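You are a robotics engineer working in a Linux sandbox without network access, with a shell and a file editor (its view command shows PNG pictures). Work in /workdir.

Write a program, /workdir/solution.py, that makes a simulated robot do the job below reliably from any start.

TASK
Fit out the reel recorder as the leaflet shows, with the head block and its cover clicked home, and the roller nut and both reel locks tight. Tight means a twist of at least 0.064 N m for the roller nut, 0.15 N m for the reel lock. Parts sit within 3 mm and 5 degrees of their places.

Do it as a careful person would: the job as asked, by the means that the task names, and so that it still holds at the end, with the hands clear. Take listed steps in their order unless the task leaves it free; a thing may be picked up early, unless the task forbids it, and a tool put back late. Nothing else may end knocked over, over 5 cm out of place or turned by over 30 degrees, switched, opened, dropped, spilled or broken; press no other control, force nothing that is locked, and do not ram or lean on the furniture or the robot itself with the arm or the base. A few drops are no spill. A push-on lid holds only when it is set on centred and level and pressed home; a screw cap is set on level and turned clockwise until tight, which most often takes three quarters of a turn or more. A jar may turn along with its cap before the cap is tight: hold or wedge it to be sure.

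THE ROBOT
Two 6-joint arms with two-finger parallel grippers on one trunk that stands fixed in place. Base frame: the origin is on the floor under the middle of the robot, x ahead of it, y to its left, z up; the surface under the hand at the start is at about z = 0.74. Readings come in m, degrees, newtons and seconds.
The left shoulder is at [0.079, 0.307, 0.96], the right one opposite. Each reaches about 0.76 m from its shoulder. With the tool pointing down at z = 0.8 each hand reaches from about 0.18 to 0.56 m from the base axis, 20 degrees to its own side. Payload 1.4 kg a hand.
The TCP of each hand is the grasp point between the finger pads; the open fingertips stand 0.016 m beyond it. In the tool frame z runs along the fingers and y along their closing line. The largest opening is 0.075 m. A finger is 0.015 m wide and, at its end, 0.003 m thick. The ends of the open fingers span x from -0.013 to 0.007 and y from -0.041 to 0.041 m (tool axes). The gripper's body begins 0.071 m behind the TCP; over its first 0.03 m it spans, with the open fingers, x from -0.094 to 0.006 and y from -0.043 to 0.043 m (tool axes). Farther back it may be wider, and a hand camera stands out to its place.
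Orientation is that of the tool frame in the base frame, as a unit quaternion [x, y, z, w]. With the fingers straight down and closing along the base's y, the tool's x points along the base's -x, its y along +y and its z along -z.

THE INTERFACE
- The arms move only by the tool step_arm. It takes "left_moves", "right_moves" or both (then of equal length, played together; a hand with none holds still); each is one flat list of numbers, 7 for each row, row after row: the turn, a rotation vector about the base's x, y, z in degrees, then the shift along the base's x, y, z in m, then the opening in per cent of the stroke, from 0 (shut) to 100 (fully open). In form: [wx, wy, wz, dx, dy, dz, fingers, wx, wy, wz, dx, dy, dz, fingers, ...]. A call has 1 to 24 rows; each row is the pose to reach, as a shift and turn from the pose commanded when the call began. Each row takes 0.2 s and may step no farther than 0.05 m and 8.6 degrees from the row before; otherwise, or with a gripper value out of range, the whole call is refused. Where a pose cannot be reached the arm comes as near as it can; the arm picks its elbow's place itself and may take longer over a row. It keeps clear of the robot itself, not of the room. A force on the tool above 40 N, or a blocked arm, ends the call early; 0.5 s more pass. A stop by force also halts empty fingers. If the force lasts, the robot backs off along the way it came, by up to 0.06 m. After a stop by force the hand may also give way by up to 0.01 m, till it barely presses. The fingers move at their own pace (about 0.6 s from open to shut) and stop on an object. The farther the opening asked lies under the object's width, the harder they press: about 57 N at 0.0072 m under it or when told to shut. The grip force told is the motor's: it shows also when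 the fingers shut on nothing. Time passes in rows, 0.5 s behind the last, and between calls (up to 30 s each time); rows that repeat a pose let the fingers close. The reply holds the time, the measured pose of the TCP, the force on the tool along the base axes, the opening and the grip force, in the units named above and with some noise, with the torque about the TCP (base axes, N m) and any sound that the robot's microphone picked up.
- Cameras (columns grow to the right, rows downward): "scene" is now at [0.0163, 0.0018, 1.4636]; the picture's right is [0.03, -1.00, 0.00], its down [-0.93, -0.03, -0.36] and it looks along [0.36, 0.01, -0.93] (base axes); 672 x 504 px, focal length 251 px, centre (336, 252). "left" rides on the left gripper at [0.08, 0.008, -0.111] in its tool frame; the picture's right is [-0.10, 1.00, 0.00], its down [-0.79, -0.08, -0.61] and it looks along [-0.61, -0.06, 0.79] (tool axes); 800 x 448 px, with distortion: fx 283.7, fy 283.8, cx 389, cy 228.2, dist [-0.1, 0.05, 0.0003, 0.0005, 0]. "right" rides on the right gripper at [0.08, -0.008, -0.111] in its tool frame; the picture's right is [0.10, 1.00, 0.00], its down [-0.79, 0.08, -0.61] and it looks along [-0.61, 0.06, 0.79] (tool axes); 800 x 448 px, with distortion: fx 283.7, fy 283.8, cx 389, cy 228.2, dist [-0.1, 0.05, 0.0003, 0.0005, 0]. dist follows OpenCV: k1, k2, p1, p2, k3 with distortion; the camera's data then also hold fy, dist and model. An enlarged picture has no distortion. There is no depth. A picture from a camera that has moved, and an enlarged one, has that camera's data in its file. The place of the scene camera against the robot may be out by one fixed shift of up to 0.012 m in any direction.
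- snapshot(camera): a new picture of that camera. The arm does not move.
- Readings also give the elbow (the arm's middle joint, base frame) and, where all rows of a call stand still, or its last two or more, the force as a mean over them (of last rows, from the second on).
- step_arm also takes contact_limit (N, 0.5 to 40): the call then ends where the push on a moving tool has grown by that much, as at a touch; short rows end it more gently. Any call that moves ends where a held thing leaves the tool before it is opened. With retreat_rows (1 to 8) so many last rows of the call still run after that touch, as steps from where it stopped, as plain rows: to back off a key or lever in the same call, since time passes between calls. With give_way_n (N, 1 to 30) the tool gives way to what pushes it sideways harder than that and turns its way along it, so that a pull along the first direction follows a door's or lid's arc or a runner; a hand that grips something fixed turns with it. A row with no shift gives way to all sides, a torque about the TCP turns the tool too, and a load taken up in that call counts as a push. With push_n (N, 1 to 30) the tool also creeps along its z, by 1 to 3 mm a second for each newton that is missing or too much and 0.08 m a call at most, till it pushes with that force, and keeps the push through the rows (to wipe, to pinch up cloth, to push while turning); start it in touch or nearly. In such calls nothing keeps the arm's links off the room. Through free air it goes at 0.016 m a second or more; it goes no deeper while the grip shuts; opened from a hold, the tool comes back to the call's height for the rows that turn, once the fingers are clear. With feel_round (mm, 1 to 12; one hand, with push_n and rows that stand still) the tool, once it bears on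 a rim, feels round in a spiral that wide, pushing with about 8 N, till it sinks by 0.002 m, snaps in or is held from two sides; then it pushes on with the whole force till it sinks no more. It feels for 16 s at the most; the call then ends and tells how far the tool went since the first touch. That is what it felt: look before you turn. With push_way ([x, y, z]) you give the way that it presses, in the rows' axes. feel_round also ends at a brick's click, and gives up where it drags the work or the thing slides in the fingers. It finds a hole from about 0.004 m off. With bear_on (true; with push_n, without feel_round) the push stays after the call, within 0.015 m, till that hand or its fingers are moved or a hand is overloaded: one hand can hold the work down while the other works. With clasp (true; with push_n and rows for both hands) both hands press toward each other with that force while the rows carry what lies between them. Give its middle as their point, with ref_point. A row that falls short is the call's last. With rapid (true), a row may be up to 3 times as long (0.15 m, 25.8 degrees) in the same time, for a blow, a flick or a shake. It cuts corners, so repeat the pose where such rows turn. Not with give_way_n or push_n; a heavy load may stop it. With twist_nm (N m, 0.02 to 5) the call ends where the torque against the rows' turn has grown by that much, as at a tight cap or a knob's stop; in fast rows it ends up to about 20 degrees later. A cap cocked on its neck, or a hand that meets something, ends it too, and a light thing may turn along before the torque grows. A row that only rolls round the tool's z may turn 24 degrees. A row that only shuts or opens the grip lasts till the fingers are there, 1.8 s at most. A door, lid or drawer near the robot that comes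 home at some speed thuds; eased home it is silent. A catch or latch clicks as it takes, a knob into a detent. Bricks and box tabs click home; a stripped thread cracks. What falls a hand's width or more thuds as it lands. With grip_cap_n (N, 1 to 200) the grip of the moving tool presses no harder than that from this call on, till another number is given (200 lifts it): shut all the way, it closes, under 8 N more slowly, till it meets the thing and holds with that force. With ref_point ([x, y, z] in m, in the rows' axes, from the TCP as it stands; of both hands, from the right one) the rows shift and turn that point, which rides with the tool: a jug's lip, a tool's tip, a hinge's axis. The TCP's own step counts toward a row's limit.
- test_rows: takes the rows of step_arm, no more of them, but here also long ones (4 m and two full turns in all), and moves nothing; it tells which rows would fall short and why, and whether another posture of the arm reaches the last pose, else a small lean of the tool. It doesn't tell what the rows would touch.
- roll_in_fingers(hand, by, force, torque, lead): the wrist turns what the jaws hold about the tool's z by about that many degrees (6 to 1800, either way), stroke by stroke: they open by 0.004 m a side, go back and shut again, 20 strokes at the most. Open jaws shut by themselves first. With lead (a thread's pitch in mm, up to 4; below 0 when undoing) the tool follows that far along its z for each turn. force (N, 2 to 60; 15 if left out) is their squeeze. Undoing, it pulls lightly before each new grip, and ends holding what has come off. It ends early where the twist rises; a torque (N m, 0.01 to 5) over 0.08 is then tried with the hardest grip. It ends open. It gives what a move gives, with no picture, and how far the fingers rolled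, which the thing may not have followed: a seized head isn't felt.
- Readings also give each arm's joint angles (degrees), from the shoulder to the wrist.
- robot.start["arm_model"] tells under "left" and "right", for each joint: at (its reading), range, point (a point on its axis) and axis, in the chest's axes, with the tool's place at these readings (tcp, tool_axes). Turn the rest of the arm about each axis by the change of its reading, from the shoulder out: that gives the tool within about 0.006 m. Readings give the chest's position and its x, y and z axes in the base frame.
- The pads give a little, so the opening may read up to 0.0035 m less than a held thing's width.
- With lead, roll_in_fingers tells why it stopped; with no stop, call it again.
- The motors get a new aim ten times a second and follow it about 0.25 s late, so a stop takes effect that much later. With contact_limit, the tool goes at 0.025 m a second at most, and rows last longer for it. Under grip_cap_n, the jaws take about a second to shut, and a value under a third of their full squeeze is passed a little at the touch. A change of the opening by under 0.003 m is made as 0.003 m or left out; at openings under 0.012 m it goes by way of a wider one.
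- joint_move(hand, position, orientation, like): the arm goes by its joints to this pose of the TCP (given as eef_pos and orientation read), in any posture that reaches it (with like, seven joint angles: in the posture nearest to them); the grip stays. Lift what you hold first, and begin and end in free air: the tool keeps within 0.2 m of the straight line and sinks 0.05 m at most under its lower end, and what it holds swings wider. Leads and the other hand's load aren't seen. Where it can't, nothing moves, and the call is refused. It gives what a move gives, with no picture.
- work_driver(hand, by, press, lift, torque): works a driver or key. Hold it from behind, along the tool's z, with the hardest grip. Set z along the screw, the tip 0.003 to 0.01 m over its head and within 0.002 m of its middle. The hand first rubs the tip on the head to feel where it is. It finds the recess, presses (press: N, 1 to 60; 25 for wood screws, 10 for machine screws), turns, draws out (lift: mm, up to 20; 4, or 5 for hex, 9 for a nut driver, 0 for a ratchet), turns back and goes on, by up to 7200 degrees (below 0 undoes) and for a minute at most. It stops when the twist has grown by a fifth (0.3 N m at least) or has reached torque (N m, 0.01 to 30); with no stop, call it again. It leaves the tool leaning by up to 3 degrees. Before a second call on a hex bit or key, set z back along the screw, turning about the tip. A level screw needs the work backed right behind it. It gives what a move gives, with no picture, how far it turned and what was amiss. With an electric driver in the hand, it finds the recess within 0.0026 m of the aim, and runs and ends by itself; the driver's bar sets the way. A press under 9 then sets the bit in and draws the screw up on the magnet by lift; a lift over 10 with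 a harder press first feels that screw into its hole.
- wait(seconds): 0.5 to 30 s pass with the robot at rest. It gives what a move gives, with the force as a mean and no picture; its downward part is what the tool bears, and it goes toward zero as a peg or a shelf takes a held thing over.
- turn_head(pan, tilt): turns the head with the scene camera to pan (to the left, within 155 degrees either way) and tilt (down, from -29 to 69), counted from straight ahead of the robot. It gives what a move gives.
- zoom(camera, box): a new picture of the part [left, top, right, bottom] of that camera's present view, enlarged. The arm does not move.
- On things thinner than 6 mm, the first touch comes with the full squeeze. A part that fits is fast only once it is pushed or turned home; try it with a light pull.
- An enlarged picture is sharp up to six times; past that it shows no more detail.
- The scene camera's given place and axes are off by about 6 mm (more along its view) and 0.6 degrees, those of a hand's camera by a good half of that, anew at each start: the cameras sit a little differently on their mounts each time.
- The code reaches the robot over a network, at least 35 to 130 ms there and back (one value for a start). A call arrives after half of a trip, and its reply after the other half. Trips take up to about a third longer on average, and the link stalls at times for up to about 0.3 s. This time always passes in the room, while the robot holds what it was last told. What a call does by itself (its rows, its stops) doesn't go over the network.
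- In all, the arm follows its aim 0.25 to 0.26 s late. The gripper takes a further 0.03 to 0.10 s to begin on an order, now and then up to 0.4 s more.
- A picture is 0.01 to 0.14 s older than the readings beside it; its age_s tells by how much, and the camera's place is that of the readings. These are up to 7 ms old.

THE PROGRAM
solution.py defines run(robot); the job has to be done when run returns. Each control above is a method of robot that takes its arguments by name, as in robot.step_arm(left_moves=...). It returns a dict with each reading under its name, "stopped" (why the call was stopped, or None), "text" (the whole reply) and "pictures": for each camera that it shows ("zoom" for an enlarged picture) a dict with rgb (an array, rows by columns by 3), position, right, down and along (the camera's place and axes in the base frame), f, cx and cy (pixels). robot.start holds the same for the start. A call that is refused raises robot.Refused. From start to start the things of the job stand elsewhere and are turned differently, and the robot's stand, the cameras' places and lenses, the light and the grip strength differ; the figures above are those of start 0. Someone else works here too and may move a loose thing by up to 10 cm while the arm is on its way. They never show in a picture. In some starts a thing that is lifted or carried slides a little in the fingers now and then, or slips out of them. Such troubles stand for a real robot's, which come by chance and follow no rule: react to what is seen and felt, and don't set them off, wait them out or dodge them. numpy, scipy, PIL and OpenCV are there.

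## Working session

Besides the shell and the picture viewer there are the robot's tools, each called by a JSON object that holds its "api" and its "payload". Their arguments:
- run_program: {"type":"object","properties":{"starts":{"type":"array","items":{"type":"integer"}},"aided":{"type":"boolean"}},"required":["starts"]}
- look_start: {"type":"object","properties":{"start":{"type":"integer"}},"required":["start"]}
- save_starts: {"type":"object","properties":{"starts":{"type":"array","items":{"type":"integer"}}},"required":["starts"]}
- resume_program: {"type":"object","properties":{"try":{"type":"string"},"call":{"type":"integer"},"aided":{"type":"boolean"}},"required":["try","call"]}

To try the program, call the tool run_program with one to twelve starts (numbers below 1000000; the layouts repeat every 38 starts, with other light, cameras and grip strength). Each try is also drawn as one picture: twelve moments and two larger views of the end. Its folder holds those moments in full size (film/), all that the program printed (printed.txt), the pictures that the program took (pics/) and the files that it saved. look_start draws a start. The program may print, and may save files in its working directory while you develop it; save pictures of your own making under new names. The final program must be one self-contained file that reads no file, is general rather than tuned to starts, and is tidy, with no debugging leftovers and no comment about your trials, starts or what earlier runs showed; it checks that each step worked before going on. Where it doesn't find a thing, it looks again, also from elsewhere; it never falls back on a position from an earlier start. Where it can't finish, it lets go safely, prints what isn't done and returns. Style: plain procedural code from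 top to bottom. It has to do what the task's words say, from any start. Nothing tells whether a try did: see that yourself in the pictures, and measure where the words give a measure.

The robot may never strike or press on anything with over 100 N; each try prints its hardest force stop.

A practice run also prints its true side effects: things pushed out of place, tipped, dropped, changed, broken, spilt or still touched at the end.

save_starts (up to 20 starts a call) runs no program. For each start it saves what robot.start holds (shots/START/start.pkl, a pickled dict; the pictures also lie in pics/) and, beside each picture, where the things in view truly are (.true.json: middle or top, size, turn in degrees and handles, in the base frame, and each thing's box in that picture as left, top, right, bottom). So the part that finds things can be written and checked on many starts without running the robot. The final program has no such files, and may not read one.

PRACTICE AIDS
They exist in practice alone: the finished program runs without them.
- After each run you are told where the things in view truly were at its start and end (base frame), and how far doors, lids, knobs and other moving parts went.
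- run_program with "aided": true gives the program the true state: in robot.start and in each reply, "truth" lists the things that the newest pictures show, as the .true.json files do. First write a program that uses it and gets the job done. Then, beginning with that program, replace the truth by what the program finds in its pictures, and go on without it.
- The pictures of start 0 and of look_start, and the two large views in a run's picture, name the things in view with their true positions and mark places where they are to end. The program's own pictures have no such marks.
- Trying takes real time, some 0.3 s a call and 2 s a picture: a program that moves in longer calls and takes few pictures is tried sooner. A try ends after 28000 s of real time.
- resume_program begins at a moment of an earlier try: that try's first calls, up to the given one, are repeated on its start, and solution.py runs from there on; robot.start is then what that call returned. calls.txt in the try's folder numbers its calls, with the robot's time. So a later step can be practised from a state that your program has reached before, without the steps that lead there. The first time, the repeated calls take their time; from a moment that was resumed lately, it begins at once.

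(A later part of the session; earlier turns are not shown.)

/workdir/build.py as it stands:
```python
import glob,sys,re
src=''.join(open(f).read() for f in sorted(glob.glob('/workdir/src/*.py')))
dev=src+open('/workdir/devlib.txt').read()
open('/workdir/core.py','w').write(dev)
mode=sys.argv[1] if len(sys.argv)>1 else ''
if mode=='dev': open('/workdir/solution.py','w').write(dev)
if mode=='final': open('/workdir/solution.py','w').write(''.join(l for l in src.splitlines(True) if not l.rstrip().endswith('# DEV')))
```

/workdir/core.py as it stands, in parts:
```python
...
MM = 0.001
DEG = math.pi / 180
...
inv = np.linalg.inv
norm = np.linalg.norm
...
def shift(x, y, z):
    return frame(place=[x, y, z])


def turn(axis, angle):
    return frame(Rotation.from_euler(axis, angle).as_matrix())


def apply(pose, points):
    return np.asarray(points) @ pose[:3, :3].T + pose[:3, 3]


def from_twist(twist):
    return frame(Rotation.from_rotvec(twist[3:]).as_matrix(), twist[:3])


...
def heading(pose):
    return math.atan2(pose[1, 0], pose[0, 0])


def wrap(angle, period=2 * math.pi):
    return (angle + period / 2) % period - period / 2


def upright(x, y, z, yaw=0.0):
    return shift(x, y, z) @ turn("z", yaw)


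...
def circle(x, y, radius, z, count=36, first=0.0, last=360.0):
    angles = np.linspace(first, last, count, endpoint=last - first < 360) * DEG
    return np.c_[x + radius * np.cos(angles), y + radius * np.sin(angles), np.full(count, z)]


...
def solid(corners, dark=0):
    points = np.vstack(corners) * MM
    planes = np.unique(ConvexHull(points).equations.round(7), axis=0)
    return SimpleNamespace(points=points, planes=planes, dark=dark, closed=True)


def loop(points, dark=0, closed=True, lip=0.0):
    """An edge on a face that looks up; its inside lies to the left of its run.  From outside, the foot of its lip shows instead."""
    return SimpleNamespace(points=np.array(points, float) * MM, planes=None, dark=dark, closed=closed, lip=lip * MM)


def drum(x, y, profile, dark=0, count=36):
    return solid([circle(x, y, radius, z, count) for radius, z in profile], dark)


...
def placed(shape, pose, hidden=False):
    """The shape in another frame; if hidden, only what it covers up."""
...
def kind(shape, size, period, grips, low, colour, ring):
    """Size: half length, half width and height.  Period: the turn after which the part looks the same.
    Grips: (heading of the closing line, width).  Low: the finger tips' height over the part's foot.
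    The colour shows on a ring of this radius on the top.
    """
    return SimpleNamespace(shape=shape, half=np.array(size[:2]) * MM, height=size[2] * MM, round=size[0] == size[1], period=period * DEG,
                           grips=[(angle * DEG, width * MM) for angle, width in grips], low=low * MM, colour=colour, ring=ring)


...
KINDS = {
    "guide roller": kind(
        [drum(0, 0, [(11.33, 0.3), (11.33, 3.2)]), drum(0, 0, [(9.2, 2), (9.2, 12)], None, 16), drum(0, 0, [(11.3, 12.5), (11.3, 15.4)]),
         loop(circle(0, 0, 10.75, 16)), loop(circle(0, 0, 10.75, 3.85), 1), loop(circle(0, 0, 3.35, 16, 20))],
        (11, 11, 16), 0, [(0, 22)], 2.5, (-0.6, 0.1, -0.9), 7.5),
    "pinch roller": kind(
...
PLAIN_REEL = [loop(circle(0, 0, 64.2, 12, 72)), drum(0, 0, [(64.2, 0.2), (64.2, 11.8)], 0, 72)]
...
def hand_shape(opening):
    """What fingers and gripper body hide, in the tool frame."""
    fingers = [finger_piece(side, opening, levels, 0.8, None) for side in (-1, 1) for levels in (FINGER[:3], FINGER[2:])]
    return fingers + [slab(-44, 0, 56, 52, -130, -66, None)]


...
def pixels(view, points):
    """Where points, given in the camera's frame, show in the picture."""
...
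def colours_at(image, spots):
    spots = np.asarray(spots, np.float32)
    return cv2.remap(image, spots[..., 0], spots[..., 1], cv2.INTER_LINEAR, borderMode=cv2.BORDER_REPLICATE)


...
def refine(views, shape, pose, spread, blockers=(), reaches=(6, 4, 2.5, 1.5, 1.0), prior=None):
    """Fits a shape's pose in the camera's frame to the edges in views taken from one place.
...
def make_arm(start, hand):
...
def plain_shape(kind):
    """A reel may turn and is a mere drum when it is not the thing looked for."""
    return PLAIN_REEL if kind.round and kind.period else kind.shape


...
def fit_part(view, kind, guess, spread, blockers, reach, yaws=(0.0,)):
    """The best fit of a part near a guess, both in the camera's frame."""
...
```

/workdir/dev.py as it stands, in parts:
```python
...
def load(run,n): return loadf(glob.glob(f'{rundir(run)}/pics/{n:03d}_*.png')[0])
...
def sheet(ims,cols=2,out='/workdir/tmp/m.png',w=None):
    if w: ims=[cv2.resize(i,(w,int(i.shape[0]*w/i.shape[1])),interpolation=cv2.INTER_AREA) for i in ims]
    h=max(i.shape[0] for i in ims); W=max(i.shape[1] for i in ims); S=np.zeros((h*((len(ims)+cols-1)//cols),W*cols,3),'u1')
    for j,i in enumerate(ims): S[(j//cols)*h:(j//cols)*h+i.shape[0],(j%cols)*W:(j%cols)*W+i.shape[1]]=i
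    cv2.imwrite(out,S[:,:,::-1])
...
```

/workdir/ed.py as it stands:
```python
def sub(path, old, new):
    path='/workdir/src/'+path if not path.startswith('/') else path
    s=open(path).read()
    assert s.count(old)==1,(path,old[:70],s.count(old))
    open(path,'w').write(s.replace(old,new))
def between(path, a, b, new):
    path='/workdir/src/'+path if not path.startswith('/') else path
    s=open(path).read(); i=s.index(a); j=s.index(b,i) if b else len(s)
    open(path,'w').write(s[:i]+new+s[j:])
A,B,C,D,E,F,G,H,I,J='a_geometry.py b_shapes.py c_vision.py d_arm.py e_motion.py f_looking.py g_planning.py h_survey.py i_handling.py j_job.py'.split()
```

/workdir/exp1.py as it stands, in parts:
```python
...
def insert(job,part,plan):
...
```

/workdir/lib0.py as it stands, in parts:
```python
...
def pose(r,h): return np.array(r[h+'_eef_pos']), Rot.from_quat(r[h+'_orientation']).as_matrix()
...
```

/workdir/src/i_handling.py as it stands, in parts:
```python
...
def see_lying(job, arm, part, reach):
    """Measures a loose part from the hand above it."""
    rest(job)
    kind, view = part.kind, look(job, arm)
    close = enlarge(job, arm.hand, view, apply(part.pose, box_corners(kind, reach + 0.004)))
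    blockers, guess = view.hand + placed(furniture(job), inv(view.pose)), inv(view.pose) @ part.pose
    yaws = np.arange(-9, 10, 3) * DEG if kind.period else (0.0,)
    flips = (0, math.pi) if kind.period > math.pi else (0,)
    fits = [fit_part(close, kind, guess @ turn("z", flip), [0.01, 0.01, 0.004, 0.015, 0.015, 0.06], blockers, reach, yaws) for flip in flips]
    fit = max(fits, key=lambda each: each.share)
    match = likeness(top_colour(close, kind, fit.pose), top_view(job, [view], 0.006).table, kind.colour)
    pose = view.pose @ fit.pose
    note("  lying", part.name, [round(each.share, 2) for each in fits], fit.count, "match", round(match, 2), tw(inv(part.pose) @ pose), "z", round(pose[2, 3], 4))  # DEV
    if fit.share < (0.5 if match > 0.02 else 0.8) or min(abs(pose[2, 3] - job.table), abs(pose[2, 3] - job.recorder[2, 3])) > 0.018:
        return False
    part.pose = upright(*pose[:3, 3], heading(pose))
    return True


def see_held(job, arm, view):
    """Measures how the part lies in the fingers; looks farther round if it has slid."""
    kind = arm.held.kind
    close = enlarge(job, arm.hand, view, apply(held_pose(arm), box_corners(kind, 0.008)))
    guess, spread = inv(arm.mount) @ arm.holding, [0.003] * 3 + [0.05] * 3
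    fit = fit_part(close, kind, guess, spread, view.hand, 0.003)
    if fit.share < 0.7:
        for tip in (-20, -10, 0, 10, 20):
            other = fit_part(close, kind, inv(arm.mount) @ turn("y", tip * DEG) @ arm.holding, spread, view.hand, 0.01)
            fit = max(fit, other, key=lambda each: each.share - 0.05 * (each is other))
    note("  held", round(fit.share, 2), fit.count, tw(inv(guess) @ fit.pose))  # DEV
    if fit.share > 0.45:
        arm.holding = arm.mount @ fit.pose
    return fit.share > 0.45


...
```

```bash
cd /workdir; grep -n "round and\|\.round\b" src/*.py | cut -c1-200; python3 - <<'E'
from ed import *
sub(B,'''    return SimpleNamespace(shape=shape, half=np.array(size[:2]) * MM, height=size[2] * MM, round=size[0] == size[1], period=period * DEG,
                           grips=[(angle * DEG, width * MM) for angle, width in grips], low=low * MM, colour=colour, ring=ring)''',
'''    return SimpleNamespace(shape=shape, half=np.array(size[:2]) * MM, height=size[2] * MM, period=period * DEG,
                           round=size[0] == size[1], reel=size[0] == size[1] and period > 0,
                           grips=[(angle * DEG, width * MM) for angle, width in grips], low=low * MM, colour=colour, ring=ring)''')
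sub(F,'return PLAIN_REEL if kind.round and kind.period else kind.shape','return PLAIN_REEL if kind.reel else kind.shape')
sub(I,'''    """Measures a loose part from the hand above it."""''','''    """Measures a loose part from the hand above it.

    A reel's outline changes with its distance, so it is sought at several heights; it tells the reel even in the hand's shadow.
    """''')
sub(I,'''    fits = [fit_part(close, kind, guess @ turn("z", flip), [0.01, 0.01, 0.004, 0.015, 0.015, 0.06], blockers, reach, yaws) for flip in flips]
''','''    fits, spread = [], [0.01, 0.01, 0.004, 0.015, 0.015, 0.06]
    for rise in (0, -0.004, 0.004, -0.008, 0.008) if kind.reel else (0,):
        if all(fit.share < 0.8 for fit in fits):
            fits += [fit_part(close, kind, guess @ upright(0, 0, rise, flip), spread, blockers, reach, yaws) for flip in flips]
''')
sub(I,'''    if fit.share < (0.5 if match > 0.02 else 0.8) or min(abs(pose[2, 3] - job.table), abs(pose[2, 3] - job.recorder[2, 3])) > 0.018:
''','''    afloat = min(abs(pose[2, 3] - job.table), abs(pose[2, 3] - job.recorder[2, 3])) > 0.018
    if afloat or fit.share < (0.5 if match > 0.02 or kind.reel else 0.8):
''')
sub(I,'''        for tip in (-20, -10, 0, 10, 20):
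            other = fit_part(close, kind, inv(arm.mount) @ turn("y", tip * DEG) @ arm.holding, spread, view.hand, 0.01)
''','''        yaws = np.arange(-30, 31, 6) * DEG if kind.reel else (0.0,)
        for tip in (-20, -10, 0, 10, 20):
            other = fit_part(close, kind, inv(arm.mount) @ turn("y", tip * DEG) @ arm.holding, spread, view.hand, 0.01, yaws)
''')
E
python3 build.py dev; grep -n "def see_lying" -A42 src/i_handling.py
```

```text
src/b_shapes.py:19:    planes = np.unique(ConvexHull(points).equations.round(7), axis=0)
src/f_looking.py:43:    return PLAIN_REEL if kind.round and kind.period else kind.shape
src/g_planning.py:42:            found.append(obstacle(pose, *part.kind.half + spare, part.kind.height, part.kind.round))
src/g_planning.py:142:    poses = look_alikes(job.recorder @ part.seat, 0 if part.kind.round else part.kind.period)
src/g_planning.py:150:    points = np.vstack([circle(0, 0, share * (half[0] if part.kind.round else norm(half)), 8, 16) for share in (0.1, 0.55, 1)]) * MM
src/g_planning.py:151:    if not turned and not part.kind.round:
src/g_planning.py:172:    rear = kind.half[0] if kind.round else 0.002 + (kind.half / (np.abs(way @ part.pose[:3, :2]) + 1e-9)).min()
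src/i_handling.py:167:    goal = goal @ turn("z", heading(inv(goal) @ held_pose(arm)) * part.kind.round) @ inv(arm.holding)
src/i_handling.py:321:                part.seat = part.seat @ turn("z", heading(inv(seat.pose) @ held_pose(arm)) * part.kind.round)
9:def see_lying(job, arm, part, reach):
10-    """Measures a loose part from the hand above it.
11-
12-    A reel's outline changes with its distance, so it is sought at several heights; it tells the reel even in the hand's shadow.
13-    """
14-    rest(job)
15-    kind, view = part.kind, look(job, arm)
16-    close = enlarge(job, arm.hand, view, apply(part.pose, box_corners(kind, reach + 0.004)))
17-    blockers, guess = view.hand + placed(furniture(job), inv(view.pose)), inv(view.pose) @ part.pose
18-    yaws = np.arange(-9, 10, 3) * DEG if kind.period else (0.0,)
19-    flips = (0, math.pi) if kind.period > math.pi else (0,)
20-    fits, spread = [], [0.01, 0.01, 0.004, 0.015, 0.015, 0.06]
21-    for rise in (0, -0.004, 0.004, -0.008, 0.008) if kind.reel else (0,):
22-        if all(fit.share < 0.8 for fit in fits):
23-            fits += [fit_part(close, kind, guess @ upright(0, 0, rise, flip), spread, blockers, reach, yaws) for flip in flips]
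24-    fit = max(fits, key=lambda each: each.share)
25-    match = likeness(top_colour(close, kind, fit.pose), top_view(job, [view], 0.006).table, kind.colour)
26-    pose = view.pose @ fit.pose
27-    note("  lying", part.name, [round(each.share, 2) for each in fits], fit.count, "match", round(match, 2), tw(inv(part.pose) @ pose), "z", round(pose[2, 3], 4))  # DEV
28-    afloat = min(abs(pose[2, 3] - job.table), abs(pose[2, 3] - job.recorder[2, 3])) > 0.018
29-    if afloat or fit.share < (0.5 if match > 0.02 or kind.reel else 0.8):
30-        return False
31-    part.pose = upright(*pose[:3, 3], heading(pose))
32-    return True
33-
34-
35-def see_held(job, arm, view):
36-    """Measures how the part lies in the fingers; looks farther round if it has slid."""
37-    kind = arm.held.kind
38-    close = enlarge(job, arm.hand, view, apply(held_pose(arm), box_corners(kind, 0.008)))
39-    guess, spread = inv(arm.mount) @ arm.holding, [0.003] * 3 + [0.05] * 3
40-    fit = fit_part(close, kind, guess, spread, view.hand, 0.003)
41-    if fit.share < 0.7:
42-        yaws = np.arange(-30, 31, 6) * DEG if kind.reel else (0.0,)
43-        for tip in (-20, -10, 0, 10, 20):
44-            other = fit_part(close, kind, inv(arm.mount) @ turn("y", tip * DEG) @ arm.holding, spread, view.hand, 0.01, yaws)
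45-            fit = max(fit, other, key=lambda each: each.share - 0.05 * (each is other))
46-    note("  held", round(fit.share, 2), fit.count, tw(inv(guess) @ fit.pose))  # DEV
47-    if fit.share > 0.45:
48-        arm.holding = arm.mount @ fit.pose
49-    return fit.share > 0.45
50-
51-
```

```bash
cd /workdir; cat > tmp/rf4.py <<'E'
import sys; sys.path.insert(0,'/workdir')
from dev import *
kind=KINDS['red reel']
st=pickle.load(open('shots/0/start.pkl','rb'))
cases=[(k,p,0,'right') for k,p in pickle.load(open('tmp/rf.pkl','rb')).items() if k[1] in (651,655,676,829)]+[(k,p,op,'left') for k,(p,op) in pickle.load(open('tmp/rf2.pkl','rb')).items() if k[1] in (691,696,682,722)]
def F(view,guess,hand,reach,yaws):
    fits=[]
    for rise in (0,-0.004,0.004,-0.008,0.008):
        if all(f.share<0.8 for f in fits): fits.append(fit_part(view,kind,guess@shift(0,0,rise),[0.01,0.01,0.004,0.015,0.015,0.06],hand,reach,yaws))
    return max(fits,key=lambda f:f.share)
part=int(sys.argv[1])
for (run,n),P,op,h in cases[part::2]:
    c=load(run,n+1); arm=make_arm(st,h); hand=placed(hand_shape(op),inv(arm.mount))
    for name,yaws in (('narrow',np.arange(-9,10,3)*DEG),('wide',np.arange(-90,90,5)*DEG)):
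        line=f'{run} {n} {name:6}'
        for mode in ('near','turned','moved'):
            rng=np.random.default_rng(n); res=[]; t=time.time()
            for k in range(6):
                reach=(0.025,0.005)[k%2 if mode=='near' else 0]; s=0.006 if reach>0.01 else 0.002
                g=P@from_twist(rng.normal(size=6)*[s,s,0.8*s,0.02,0.02,0.05])
                if mode=='turned': g=g@turn('z',rng.uniform(20,160)*DEG)
                if mode=='moved': a=rng.uniform(0,6.3); r=rng.uniform(0.04,0.1); g=g@shift(r*np.cos(a),r*np.sin(a),0)
                f=F(c,g,hand,reach,yaws)
                res.append((f.share,norm((f.pose-P)[:3,3])*1000,abs(wrap(heading(inv(P)@f.pose),math.pi))/DEG))
            res=np.array(res); good=(res[:,1]<2.5)&(res[:,2]<4); acc=res[:,0]>0.5
            line+='  | %s ok %d wrong-accepted %d (top wrong %.2f) t%.1f'%(mode,(good&acc).sum(),(~good&acc).sum(),res[~good,0].max(initial=0),(time.time()-t)/6)
        print(line,flush=True)
E
export OMP_NUM_THREADS=1 OPENBLAS_NUM_THREADS=1; (python3 tmp/rf4.py 0 > tmp/o0.txt &  python3 tmp/rf4.py 1 > tmp/o1.txt; wait); sort tmp/o0.txt tmp/o1.txt
```

```text
31_26 651 narrow  | near ok 6 wrong-accepted 0 (top wrong 0.00) t0.6  | turned ok 0 wrong-accepted 6 (top wrong 0.77) t1.7  | moved ok 0 wrong-accepted 0 (top wrong 0.32) t1.6
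31_26 651 wide    | near ok 6 wrong-accepted 0 (top wrong 0.00) t1.6  | turned ok 3 wrong-accepted 3 (top wrong 0.81) t1.9  | moved ok 0 wrong-accepted 0 (top wrong 0.32) t5.2
31_26 655 narrow  | near ok 3 wrong-accepted 3 (top wrong 0.77) t1.4  | turned ok 0 wrong-accepted 5 (top wrong 0.70) t1.6  | moved ok 0 wrong-accepted 2 (top wrong 0.54) t1.1
31_26 655 wide    | near ok 3 wrong-accepted 3 (top wrong 0.75) t3.9  | turned ok 3 wrong-accepted 3 (top wrong 0.68) t5.4  | moved ok 0 wrong-accepted 2 (top wrong 0.52) t3.7
31_26 676 narrow  | near ok 3 wrong-accepted 3 (top wrong 0.81) t0.9  | turned ok 0 wrong-accepted 5 (top wrong 0.73) t1.6  | moved ok 0 wrong-accepted 0 (top wrong 0.30) t1.5
31_26 676 wide    | near ok 1 wrong-accepted 5 (top wrong 0.86) t2.6  | turned ok 3 wrong-accepted 3 (top wrong 0.84) t3.2  | moved ok 0 wrong-accepted 0 (top wrong 0.34) t5.1
31_26 829 narrow  | near ok 2 wrong-accepted 4 (top wrong 0.88) t0.9  | turned ok 0 wrong-accepted 6 (top wrong 0.82) t1.5  | moved ok 0 wrong-accepted 1 (top wrong 0.52) t1.5
31_26 829 wide    | near ok 3 wrong-accepted 3 (top wrong 0.89) t2.4  | turned ok 3 wrong-accepted 3 (top wrong 0.89) t2.6  | moved ok 0 wrong-accepted 0 (top wrong 0.48) t5.1
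31_30 682 narrow  | near ok 5 wrong-accepted 1 (top wrong 0.86) t0.3  | turned ok 0 wrong-accepted 5 (top wrong 0.75) t1.7  | moved ok 0 wrong-accepted 1 (top wrong 0.85) t1.4
31_30 682 wide    | near ok 5 wrong-accepted 1 (top wrong 0.85) t0.9  | turned ok 4 wrong-accepted 2 (top wrong 0.85) t2.4  | moved ok 0 wrong-accepted 1 (top wrong 0.85) t4.4
31_32 691 narrow  | near ok 3 wrong-accepted 3 (top wrong 0.87) t0.4  | turned ok 0 wrong-accepted 5 (top wrong 0.71) t1.7  | moved ok 0 wrong-accepted 0 (top wrong 0.27) t1.5
31_32 691 wide    | near ok 1 wrong-accepted 5 (top wrong 0.87) t1.3  | turned ok 2 wrong-accepted 4 (top wrong 0.85) t2.3  | moved ok 0 wrong-accepted 0 (top wrong 0.28) t4.8
31_32 696 narrow  | near ok 1 wrong-accepted 5 (top wrong 0.81) t1.9  | turned ok 0 wrong-accepted 6 (top wrong 0.61) t2.4  | moved ok 0 wrong-accepted 0 (top wrong 0.21) t2.1
31_32 696 wide    | near ok 2 wrong-accepted 4 (top wrong 0.78) t4.6  | turned ok 5 wrong-accepted 1 (top wrong 0.75) t6.2  | moved ok 0 wrong-accepted 0 (top wrong 0.29) t5.9
31_32 722 narrow  | near ok 6 wrong-accepted 0 (top wrong 0.00) t1.9  | turned ok 0 wrong-accepted 6 (top wrong 0.66) t2.3  | moved ok 0 wrong-accepted 0 (top wrong 0.21) t2.1
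31_32 722 wide    | near ok 6 wrong-accepted 0 (top wrong 0.00) t4.9  | turned ok 4 wrong-accepted 2 (top wrong 0.75) t6.1  | moved ok 0 wrong-accepted 0 (top wrong 0.28) t5.5
```

```bash
cd /workdir; sed -i "s/line+='  | %s ok.*/line+='  | %s '%mode+' '.join('%.2f\/%.0f\/%.0f'%tuple(r) for r in res)/; s/for mode in ('near','turned','moved')/for mode in ('near','turned')/" tmp/rf4.py; export OMP_NUM_THREADS=1 OPENBLAS_NUM_THREADS=1; (python3 tmp/rf4.py 0 > tmp/o0.txt &  python3 tmp/rf4.py 1 > tmp/o1.txt; wait); sort tmp/o0.txt tmp/o1.txt
```

```text
31_26 651 narrow  | near 0.88/0/1 0.87/0/1 0.84/0/1 0.88/0/1 0.87/0/1 0.85/1/1  | turned 0.68/0/52 0.77/1/15 0.61/0/72 0.61/2/44 0.77/0/8 0.62/0/81
31_26 651 wide    | near 0.87/0/0 0.87/0/1 0.84/0/1 0.88/0/1 0.84/0/0 0.85/1/1  | turned 0.81/0/7 0.80/0/8 0.83/1/1 0.79/0/8 0.87/0/1 0.88/0/1
31_26 655 narrow  | near 0.77/3/11 0.72/0/0 0.69/0/1 0.73/0/12 0.69/0/2 0.75/0/12  | turned 0.70/1/43 0.67/0/45 0.61/0/73 0.45/4/59 0.66/1/21 0.61/1/88
31_26 655 wide    | near 0.73/1/5 0.70/0/2 0.67/1/1 0.73/0/12 0.70/0/0 0.75/0/12  | turned 0.67/1/9 0.63/1/7 0.72/0/2 0.68/0/8 0.71/1/1 0.70/0/2
31_26 676 narrow  | near 0.59/0/6 0.80/0/2 0.80/1/4 0.81/0/5 0.81/0/2 0.81/0/3  | turned 0.64/0/34 0.29/9/80 0.73/0/17 0.69/0/26 0.71/0/23 0.66/1/17
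31_26 676 wide    | near 0.62/1/6 0.62/0/6 0.82/0/4 0.81/0/5 0.81/0/2 0.86/0/5  | turned 0.82/0/2 0.53/3/2 0.80/0/2 0.83/0/2 0.84/1/4 0.53/3/3
31_26 829 narrow  | near 0.84/0/5 0.86/0/0 0.88/0/7 0.87/0/7 0.85/0/3 0.88/0/7  | turned 0.82/0/29 0.63/0/76 0.55/1/89 0.59/1/75 0.70/0/45 0.73/0/45
31_26 829 wide    | near 0.84/0/0 0.87/0/7 0.83/0/4 0.86/0/0 0.89/0/7 0.85/0/2  | turned 0.84/0/0 0.84/0/5 0.84/0/5 0.74/2/3 0.85/0/0 0.89/0/7
31_30 682 narrow  | near 0.82/1/1 0.82/1/1 0.82/1/1 0.82/1/1 0.86/1/5 0.82/1/1  | turned 0.69/1/50 0.43/8/56 0.74/1/16 0.67/1/79 0.75/1/23 0.67/1/79
31_30 682 wide    | near 0.82/1/1 0.82/1/1 0.82/1/1 0.83/1/1 0.85/1/5 0.82/1/1  | turned 0.82/1/1 0.85/1/5 0.83/1/1 0.83/1/1 0.85/1/5 0.64/2/0
31_32 691 narrow  | near 0.85/0/5 0.85/0/0 0.86/0/0 0.85/0/5 0.85/0/0 0.87/0/4  | turned 0.71/0/25 0.46/6/32 0.65/0/50 0.68/0/42 0.60/0/80 0.67/0/39
31_32 691 wide    | near 0.85/0/5 0.87/0/5 0.87/0/0 0.85/0/4 0.85/0/5 0.87/0/4  | turned 0.85/0/4 0.84/0/0 0.85/0/0 0.85/0/5 0.85/0/4 0.85/0/5
31_32 696 narrow  | near 0.77/1/5 0.81/1/5 0.77/1/5 0.78/1/5 0.78/1/5 0.72/1/3  | turned 0.61/1/48 0.56/0/30 0.57/1/89 0.58/1/74 0.60/1/45 0.57/1/82
31_32 696 wide    | near 0.68/0/0 0.78/1/5 0.77/1/5 0.78/1/5 0.78/1/5 0.70/0/3  | turned 0.69/0/0 0.70/0/4 0.70/0/0 0.72/1/3 0.75/1/5 0.70/0/0
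31_32 722 narrow  | near 0.73/0/0 0.75/0/1 0.73/0/0 0.73/0/3 0.73/0/0 0.76/0/0  | turned 0.63/0/33 0.66/0/11 0.63/0/23 0.62/0/17 0.64/0/21 0.61/0/34
31_32 722 wide    | near 0.75/0/3 0.75/0/1 0.73/0/0 0.73/0/0 0.73/0/0 0.75/0/0  | turned 0.75/0/1 0.74/0/5 0.75/0/5 0.72/0/3 0.74/0/0 0.74/0/0
```

```bash
cd /workdir; cat > tmp/rf5.py <<'E'
import sys; sys.path.insert(0,'/workdir')
from dev import *
st=pickle.load(open('shots/0/start.pkl','rb'))
kind=KINDS['red reel']
cases=[(k,p,0,'right') for k,p in pickle.load(open('tmp/rf.pkl','rb')).items() if k[1] in (651,711,829)]+[(k,p,op,'left') for k,(p,op) in pickle.load(open('tmp/rf2.pkl','rb')).items() if k[1] in (691,696,682,722,746,717)]
ims=[]
for (run,n),P,op,h in cases:
    c=load(run,n+1)
    t=np.arange(-70,70,0.25); X,Y=np.meshgrid(t,t)
    pts=np.stack([X,-Y,np.full(X.shape,12.0)],-1)*MM
    im=np.clip(colours_at(c.rgb,pixels(c,apply(P,pts))),0,255).astype('u1').copy()
    for pc in kind.shape:
        if pc.planes is None:
            q=(np.c_[pc.points[:,0],-pc.points[:,1]]/MM+70)*4
            cv2.polylines(im,[(q*16).astype(np.int32)],True,(0,255,0),1,cv2.LINE_AA,4)
    ims.append(im)
sheet(ims,3)
E
python3 tmp/rf5.py
```

```text
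(no output)
```

View /workdir/tmp/m.png

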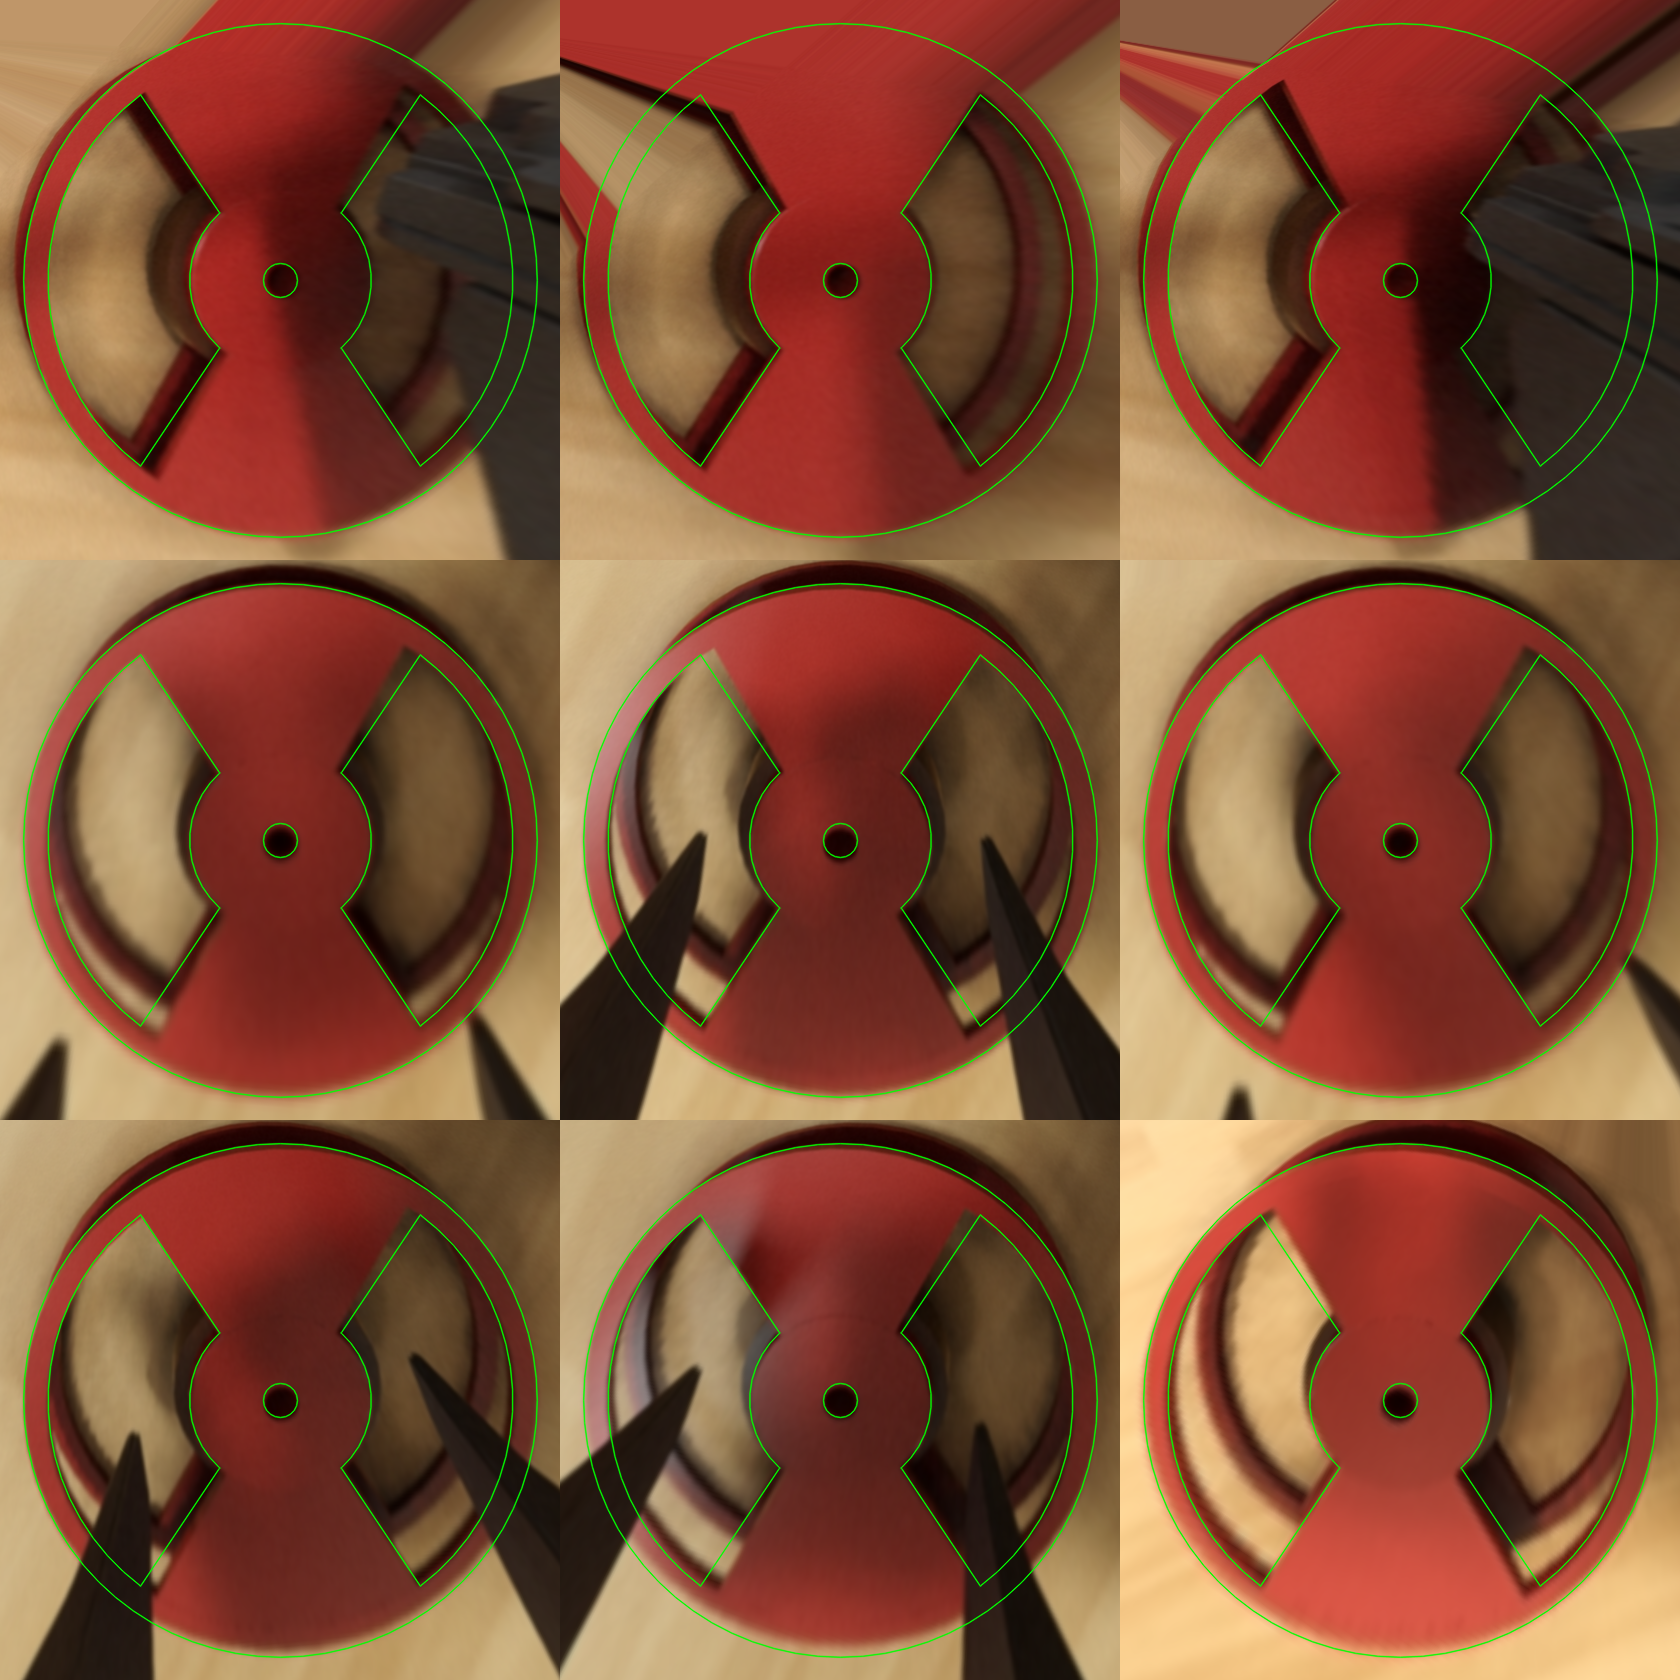

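```bash
cd /workdir; cat > tmp/rf6.py <<'E'
import sys; sys.path.insert(0,'/workdir')
from dev import *
st=pickle.load(open('shots/0/start.pkl','rb'))
def shp(a,b):
    shape = [loop(circle(0, 0, 64.2, 12, 72)), loop(circle(0, 0, 4.25, 12, 20)), drum(0, 0, [(22.7, 0), (22.7, 12)], None, 20)]
    for middle in (0, 180):
        window = np.vstack([circle(0, 0, 58.1, 12, 20, middle - a, middle + a), circle(0, 0, 22.7, 12, 12, middle - b, middle + b)[::-1]])
        blade = np.vstack([circle(0, 0, 63.7, 12, 6, middle + a, middle + 180-a), circle(0, 0, 22, 12, 2, middle + b, middle + 180-b)])
        shape += [loop(window), solid([blade, blade - [0, 0, 12]], None)]
    return shape
cases=[(k,p,0,'right') for k,p in pickle.load(open('tmp/rf.pkl','rb')).items() if k[1] in (651,711,829,763)]+[(k,p,op,'left') for k,(p,op) in pickle.load(open('tmp/rf2.pkl','rb')).items() if k[1] in (691,696,682,722,746,717,755)]
data=[]
for (run,n),P,op,h in cases:
    arm=make_arm(st,h); data.append((load(run,n+1),P,placed(hand_shape(op),inv(arm.mount))))
for a in eval(sys.argv[1]):
    row=[]
    for b in (48,49.5,51,52.5,54):
        S=shp(a,b)
        row.append(np.mean([max(refine([c],S,P@turn('z',y*DEG),[0.01,0.01,0.004,0.015,0.015,0.06],hand,(4,3,2,1.5,1,0.6,0.4)).share for y in (-3,0,3)) for c,P,hand in data]))
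    print(a,' '.join('%.3f'%v for v in row),flush=True)
E
export OMP_NUM_THREADS=1 OPENBLAS_NUM_THREADS=1; (python3 tmp/rf6.py "(53,55,56)" > tmp/o0.txt &  python3 tmp/rf6.py "(54.3,55.5,57)" > tmp/o1.txt; wait); sort -n tmp/o0.txt tmp/o1.txt
```

```text
53 0.813 0.795 0.789 0.788 0.776
54.3 0.809 0.831 0.827 0.807 0.782
55 0.837 0.854 0.842 0.808 0.783
55.5 0.843 0.861 0.842 0.804 0.774
56 0.832 0.845 0.827 0.796 0.766
57 0.797 0.800 0.805 0.793 0.769
```

```bash
cd /workdir; python3 - <<'E'
from ed import *
sub(B,'''    for middle in (0, 180):
        window = np.vstack([circle(0, 0, 58.1, 12, 20, middle - 53, middle + 53), circle(0, 0, 22.7, 12, 12, middle - 48, middle + 48)[::-1]])
        blade = np.vstack([circle(0, 0, 63.7, 12, 6, middle + 53, middle + 127), circle(0, 0, 22, 12, 2, middle + 48, middle + 132)])
''','''    outer, inner = 55.4, 49.5
    for middle in (0, 180):
        window = np.vstack([circle(0, 0, 58.1, 12, 20, middle - outer, middle + outer), circle(0, 0, 22.7, 12, 12, middle + inner, middle - inner)])
        blade = np.vstack([circle(0, 0, 63.7, 12, 6, middle + outer, middle + 180 - outer), circle(0, 0, 22, 12, 2, middle + inner, middle + 180 - inner)])
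''')
sub(I,'''    yaws = np.arange(-9, 10, 3) * DEG if kind.period else (0.0,)
''','''    yaws = DEG * (np.arange(-90, 90, 5) if kind.reel else np.arange(-9, 10, 3) if kind.period else np.zeros(1))
''')
sub(I,'''    A reel's outline changes with its distance, so it is sought at several heights; it tells the reel even in the hand's shadow.
''','''    A reel is known by its outline alone, even in the hand's shadow, and is sought at every turn and at several heights.
''')
E
grep -n "def circle" -A5 src/b_shapes.py; python3 build.py dev
sed -i "s/for name,yaws in (('narrow',np.arange(-9,10,3)\*DEG),/for name,yaws in (/; s/np.arange(-90,90,5)\*DEG)):/np.arange(-90,90,5)*DEG),):/; s/for mode in ('near','turned')/for mode in ('near','turned','moved')/" tmp/rf4.py; export OMP_NUM_THREADS=1 OPENBLAS_NUM_THREADS=1; (python3 tmp/rf4.py 0 > tmp/o0.txt &  python3 tmp/rf4.py 1 > tmp/o1.txt; wait); sort tmp/o0.txt tmp/o1.txt
```

```text
8:def circle(x, y, radius, z, count=36, first=0.0, last=360.0):
9-    angles = np.linspace(first, last, count, endpoint=last - first < 360) * DEG
10-    return np.c_[x + radius * np.cos(angles), y + radius * np.sin(angles), np.full(count, z)]
11-
12-
13-def rectangle(x, y, half_x, half_y, z):
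31_26 651 wide    | near 0.93/0/1 0.92/0/1 0.91/0/1 0.95/0/1 0.93/0/1 0.91/0/1  | turned 0.93/0/1 0.92/0/1 0.92/0/1 0.82/1/2 0.94/0/1 0.94/0/1  | moved 0.29/59/71 0.29/63/74 0.27/81/3 0.28/80/1 0.24/65/82 0.33/93/23
31_26 655 wide    | near 0.81/3/16 0.74/0/0 0.76/0/0 0.75/0/0 0.71/0/11 0.73/0/8  | turned 0.76/1/3 0.69/1/11 0.77/0/0 0.73/0/0 0.74/1/0 0.74/0/2  | moved 0.56/68/73 0.30/81/1 0.32/101/1 0.00/99/4 0.33/64/68 0.50/54/71
31_26 676 wide    | near 0.66/1/2 0.63/0/4 0.74/1/6 0.84/0/1 0.86/0/3 0.84/0/0  | turned 0.75/0/3 0.56/3/0 0.86/0/3 0.83/0/2 0.83/1/0 0.78/1/2  | moved 0.18/55/21 0.24/47/20 0.36/38/46 0.25/22/1 0.28/94/16 0.28/77/7
31_26 829 wide    | near 0.92/0/5 0.94/0/5 0.92/0/5 0.93/0/5 0.92/0/5 0.93/0/5  | turned 0.92/0/5 0.93/0/5 0.93/0/5 0.81/1/27 0.94/0/5 0.94/0/5  | moved 0.43/74/31 0.35/75/27 0.44/84/36 0.29/76/2 0.31/81/11 0.26/72/86
31_30 682 wide    | near 0.87/1/2 0.87/0/2 0.87/1/2 0.87/1/2 0.85/1/3 0.86/0/2  | turned 0.87/0/2 0.86/1/2 0.87/1/2 0.87/0/2 0.86/0/2 0.86/1/2  | moved 0.33/71/85 0.22/74/87 0.30/81/3 0.31/60/74 0.86/0/2 0.34/80/86
31_32 691 wide    | near 0.92/0/2 0.89/0/2 0.92/0/2 0.92/0/2 0.92/0/2 0.94/0/2  | turned 0.92/0/2 0.92/0/2 0.92/0/2 0.92/0/2 0.92/0/2 0.92/0/2  | moved 0.21/115/3 0.18/126/31 0.20/34/17 0.22/103/81 0.24/79/5 0.29/24/4
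31_32 696 wide    | near 0.72/1/1 0.78/1/2 0.78/1/2 0.77/1/2 0.77/1/2 0.73/1/2  | turned 0.69/1/2 0.73/1/2 0.81/1/3 0.78/1/2 0.74/0/2 0.75/0/2  | moved 0.13/25/7 0.24/71/82 0.14/81/80 0.13/62/71 0.18/19/3 0.23/65/67
31_32 722 wide    | near 0.79/0/2 0.76/0/3 0.77/0/2 0.77/0/2 0.77/0/2 0.78/0/2  | turned 0.77/0/1 0.79/0/2 0.73/1/2 0.76/0/2 0.79/0/2 0.78/0/1  | moved 0.16/44/53 0.17/41/6 0.16/87/31 0.24/80/87 0.16/71/58 0.20/103/50
```

```bash
cd /workdir; python3 - <<'E'
from ed import *
sub(I,'''(0.5 if match > 0.02 or kind.reel else 0.8)''','''(0.5 if match > 0.02 else 0.6 if kind.reel else 0.8)''')
E
python3 build.py dev; python3 -c "import solution; print('ok')"
```

```text
ok
```

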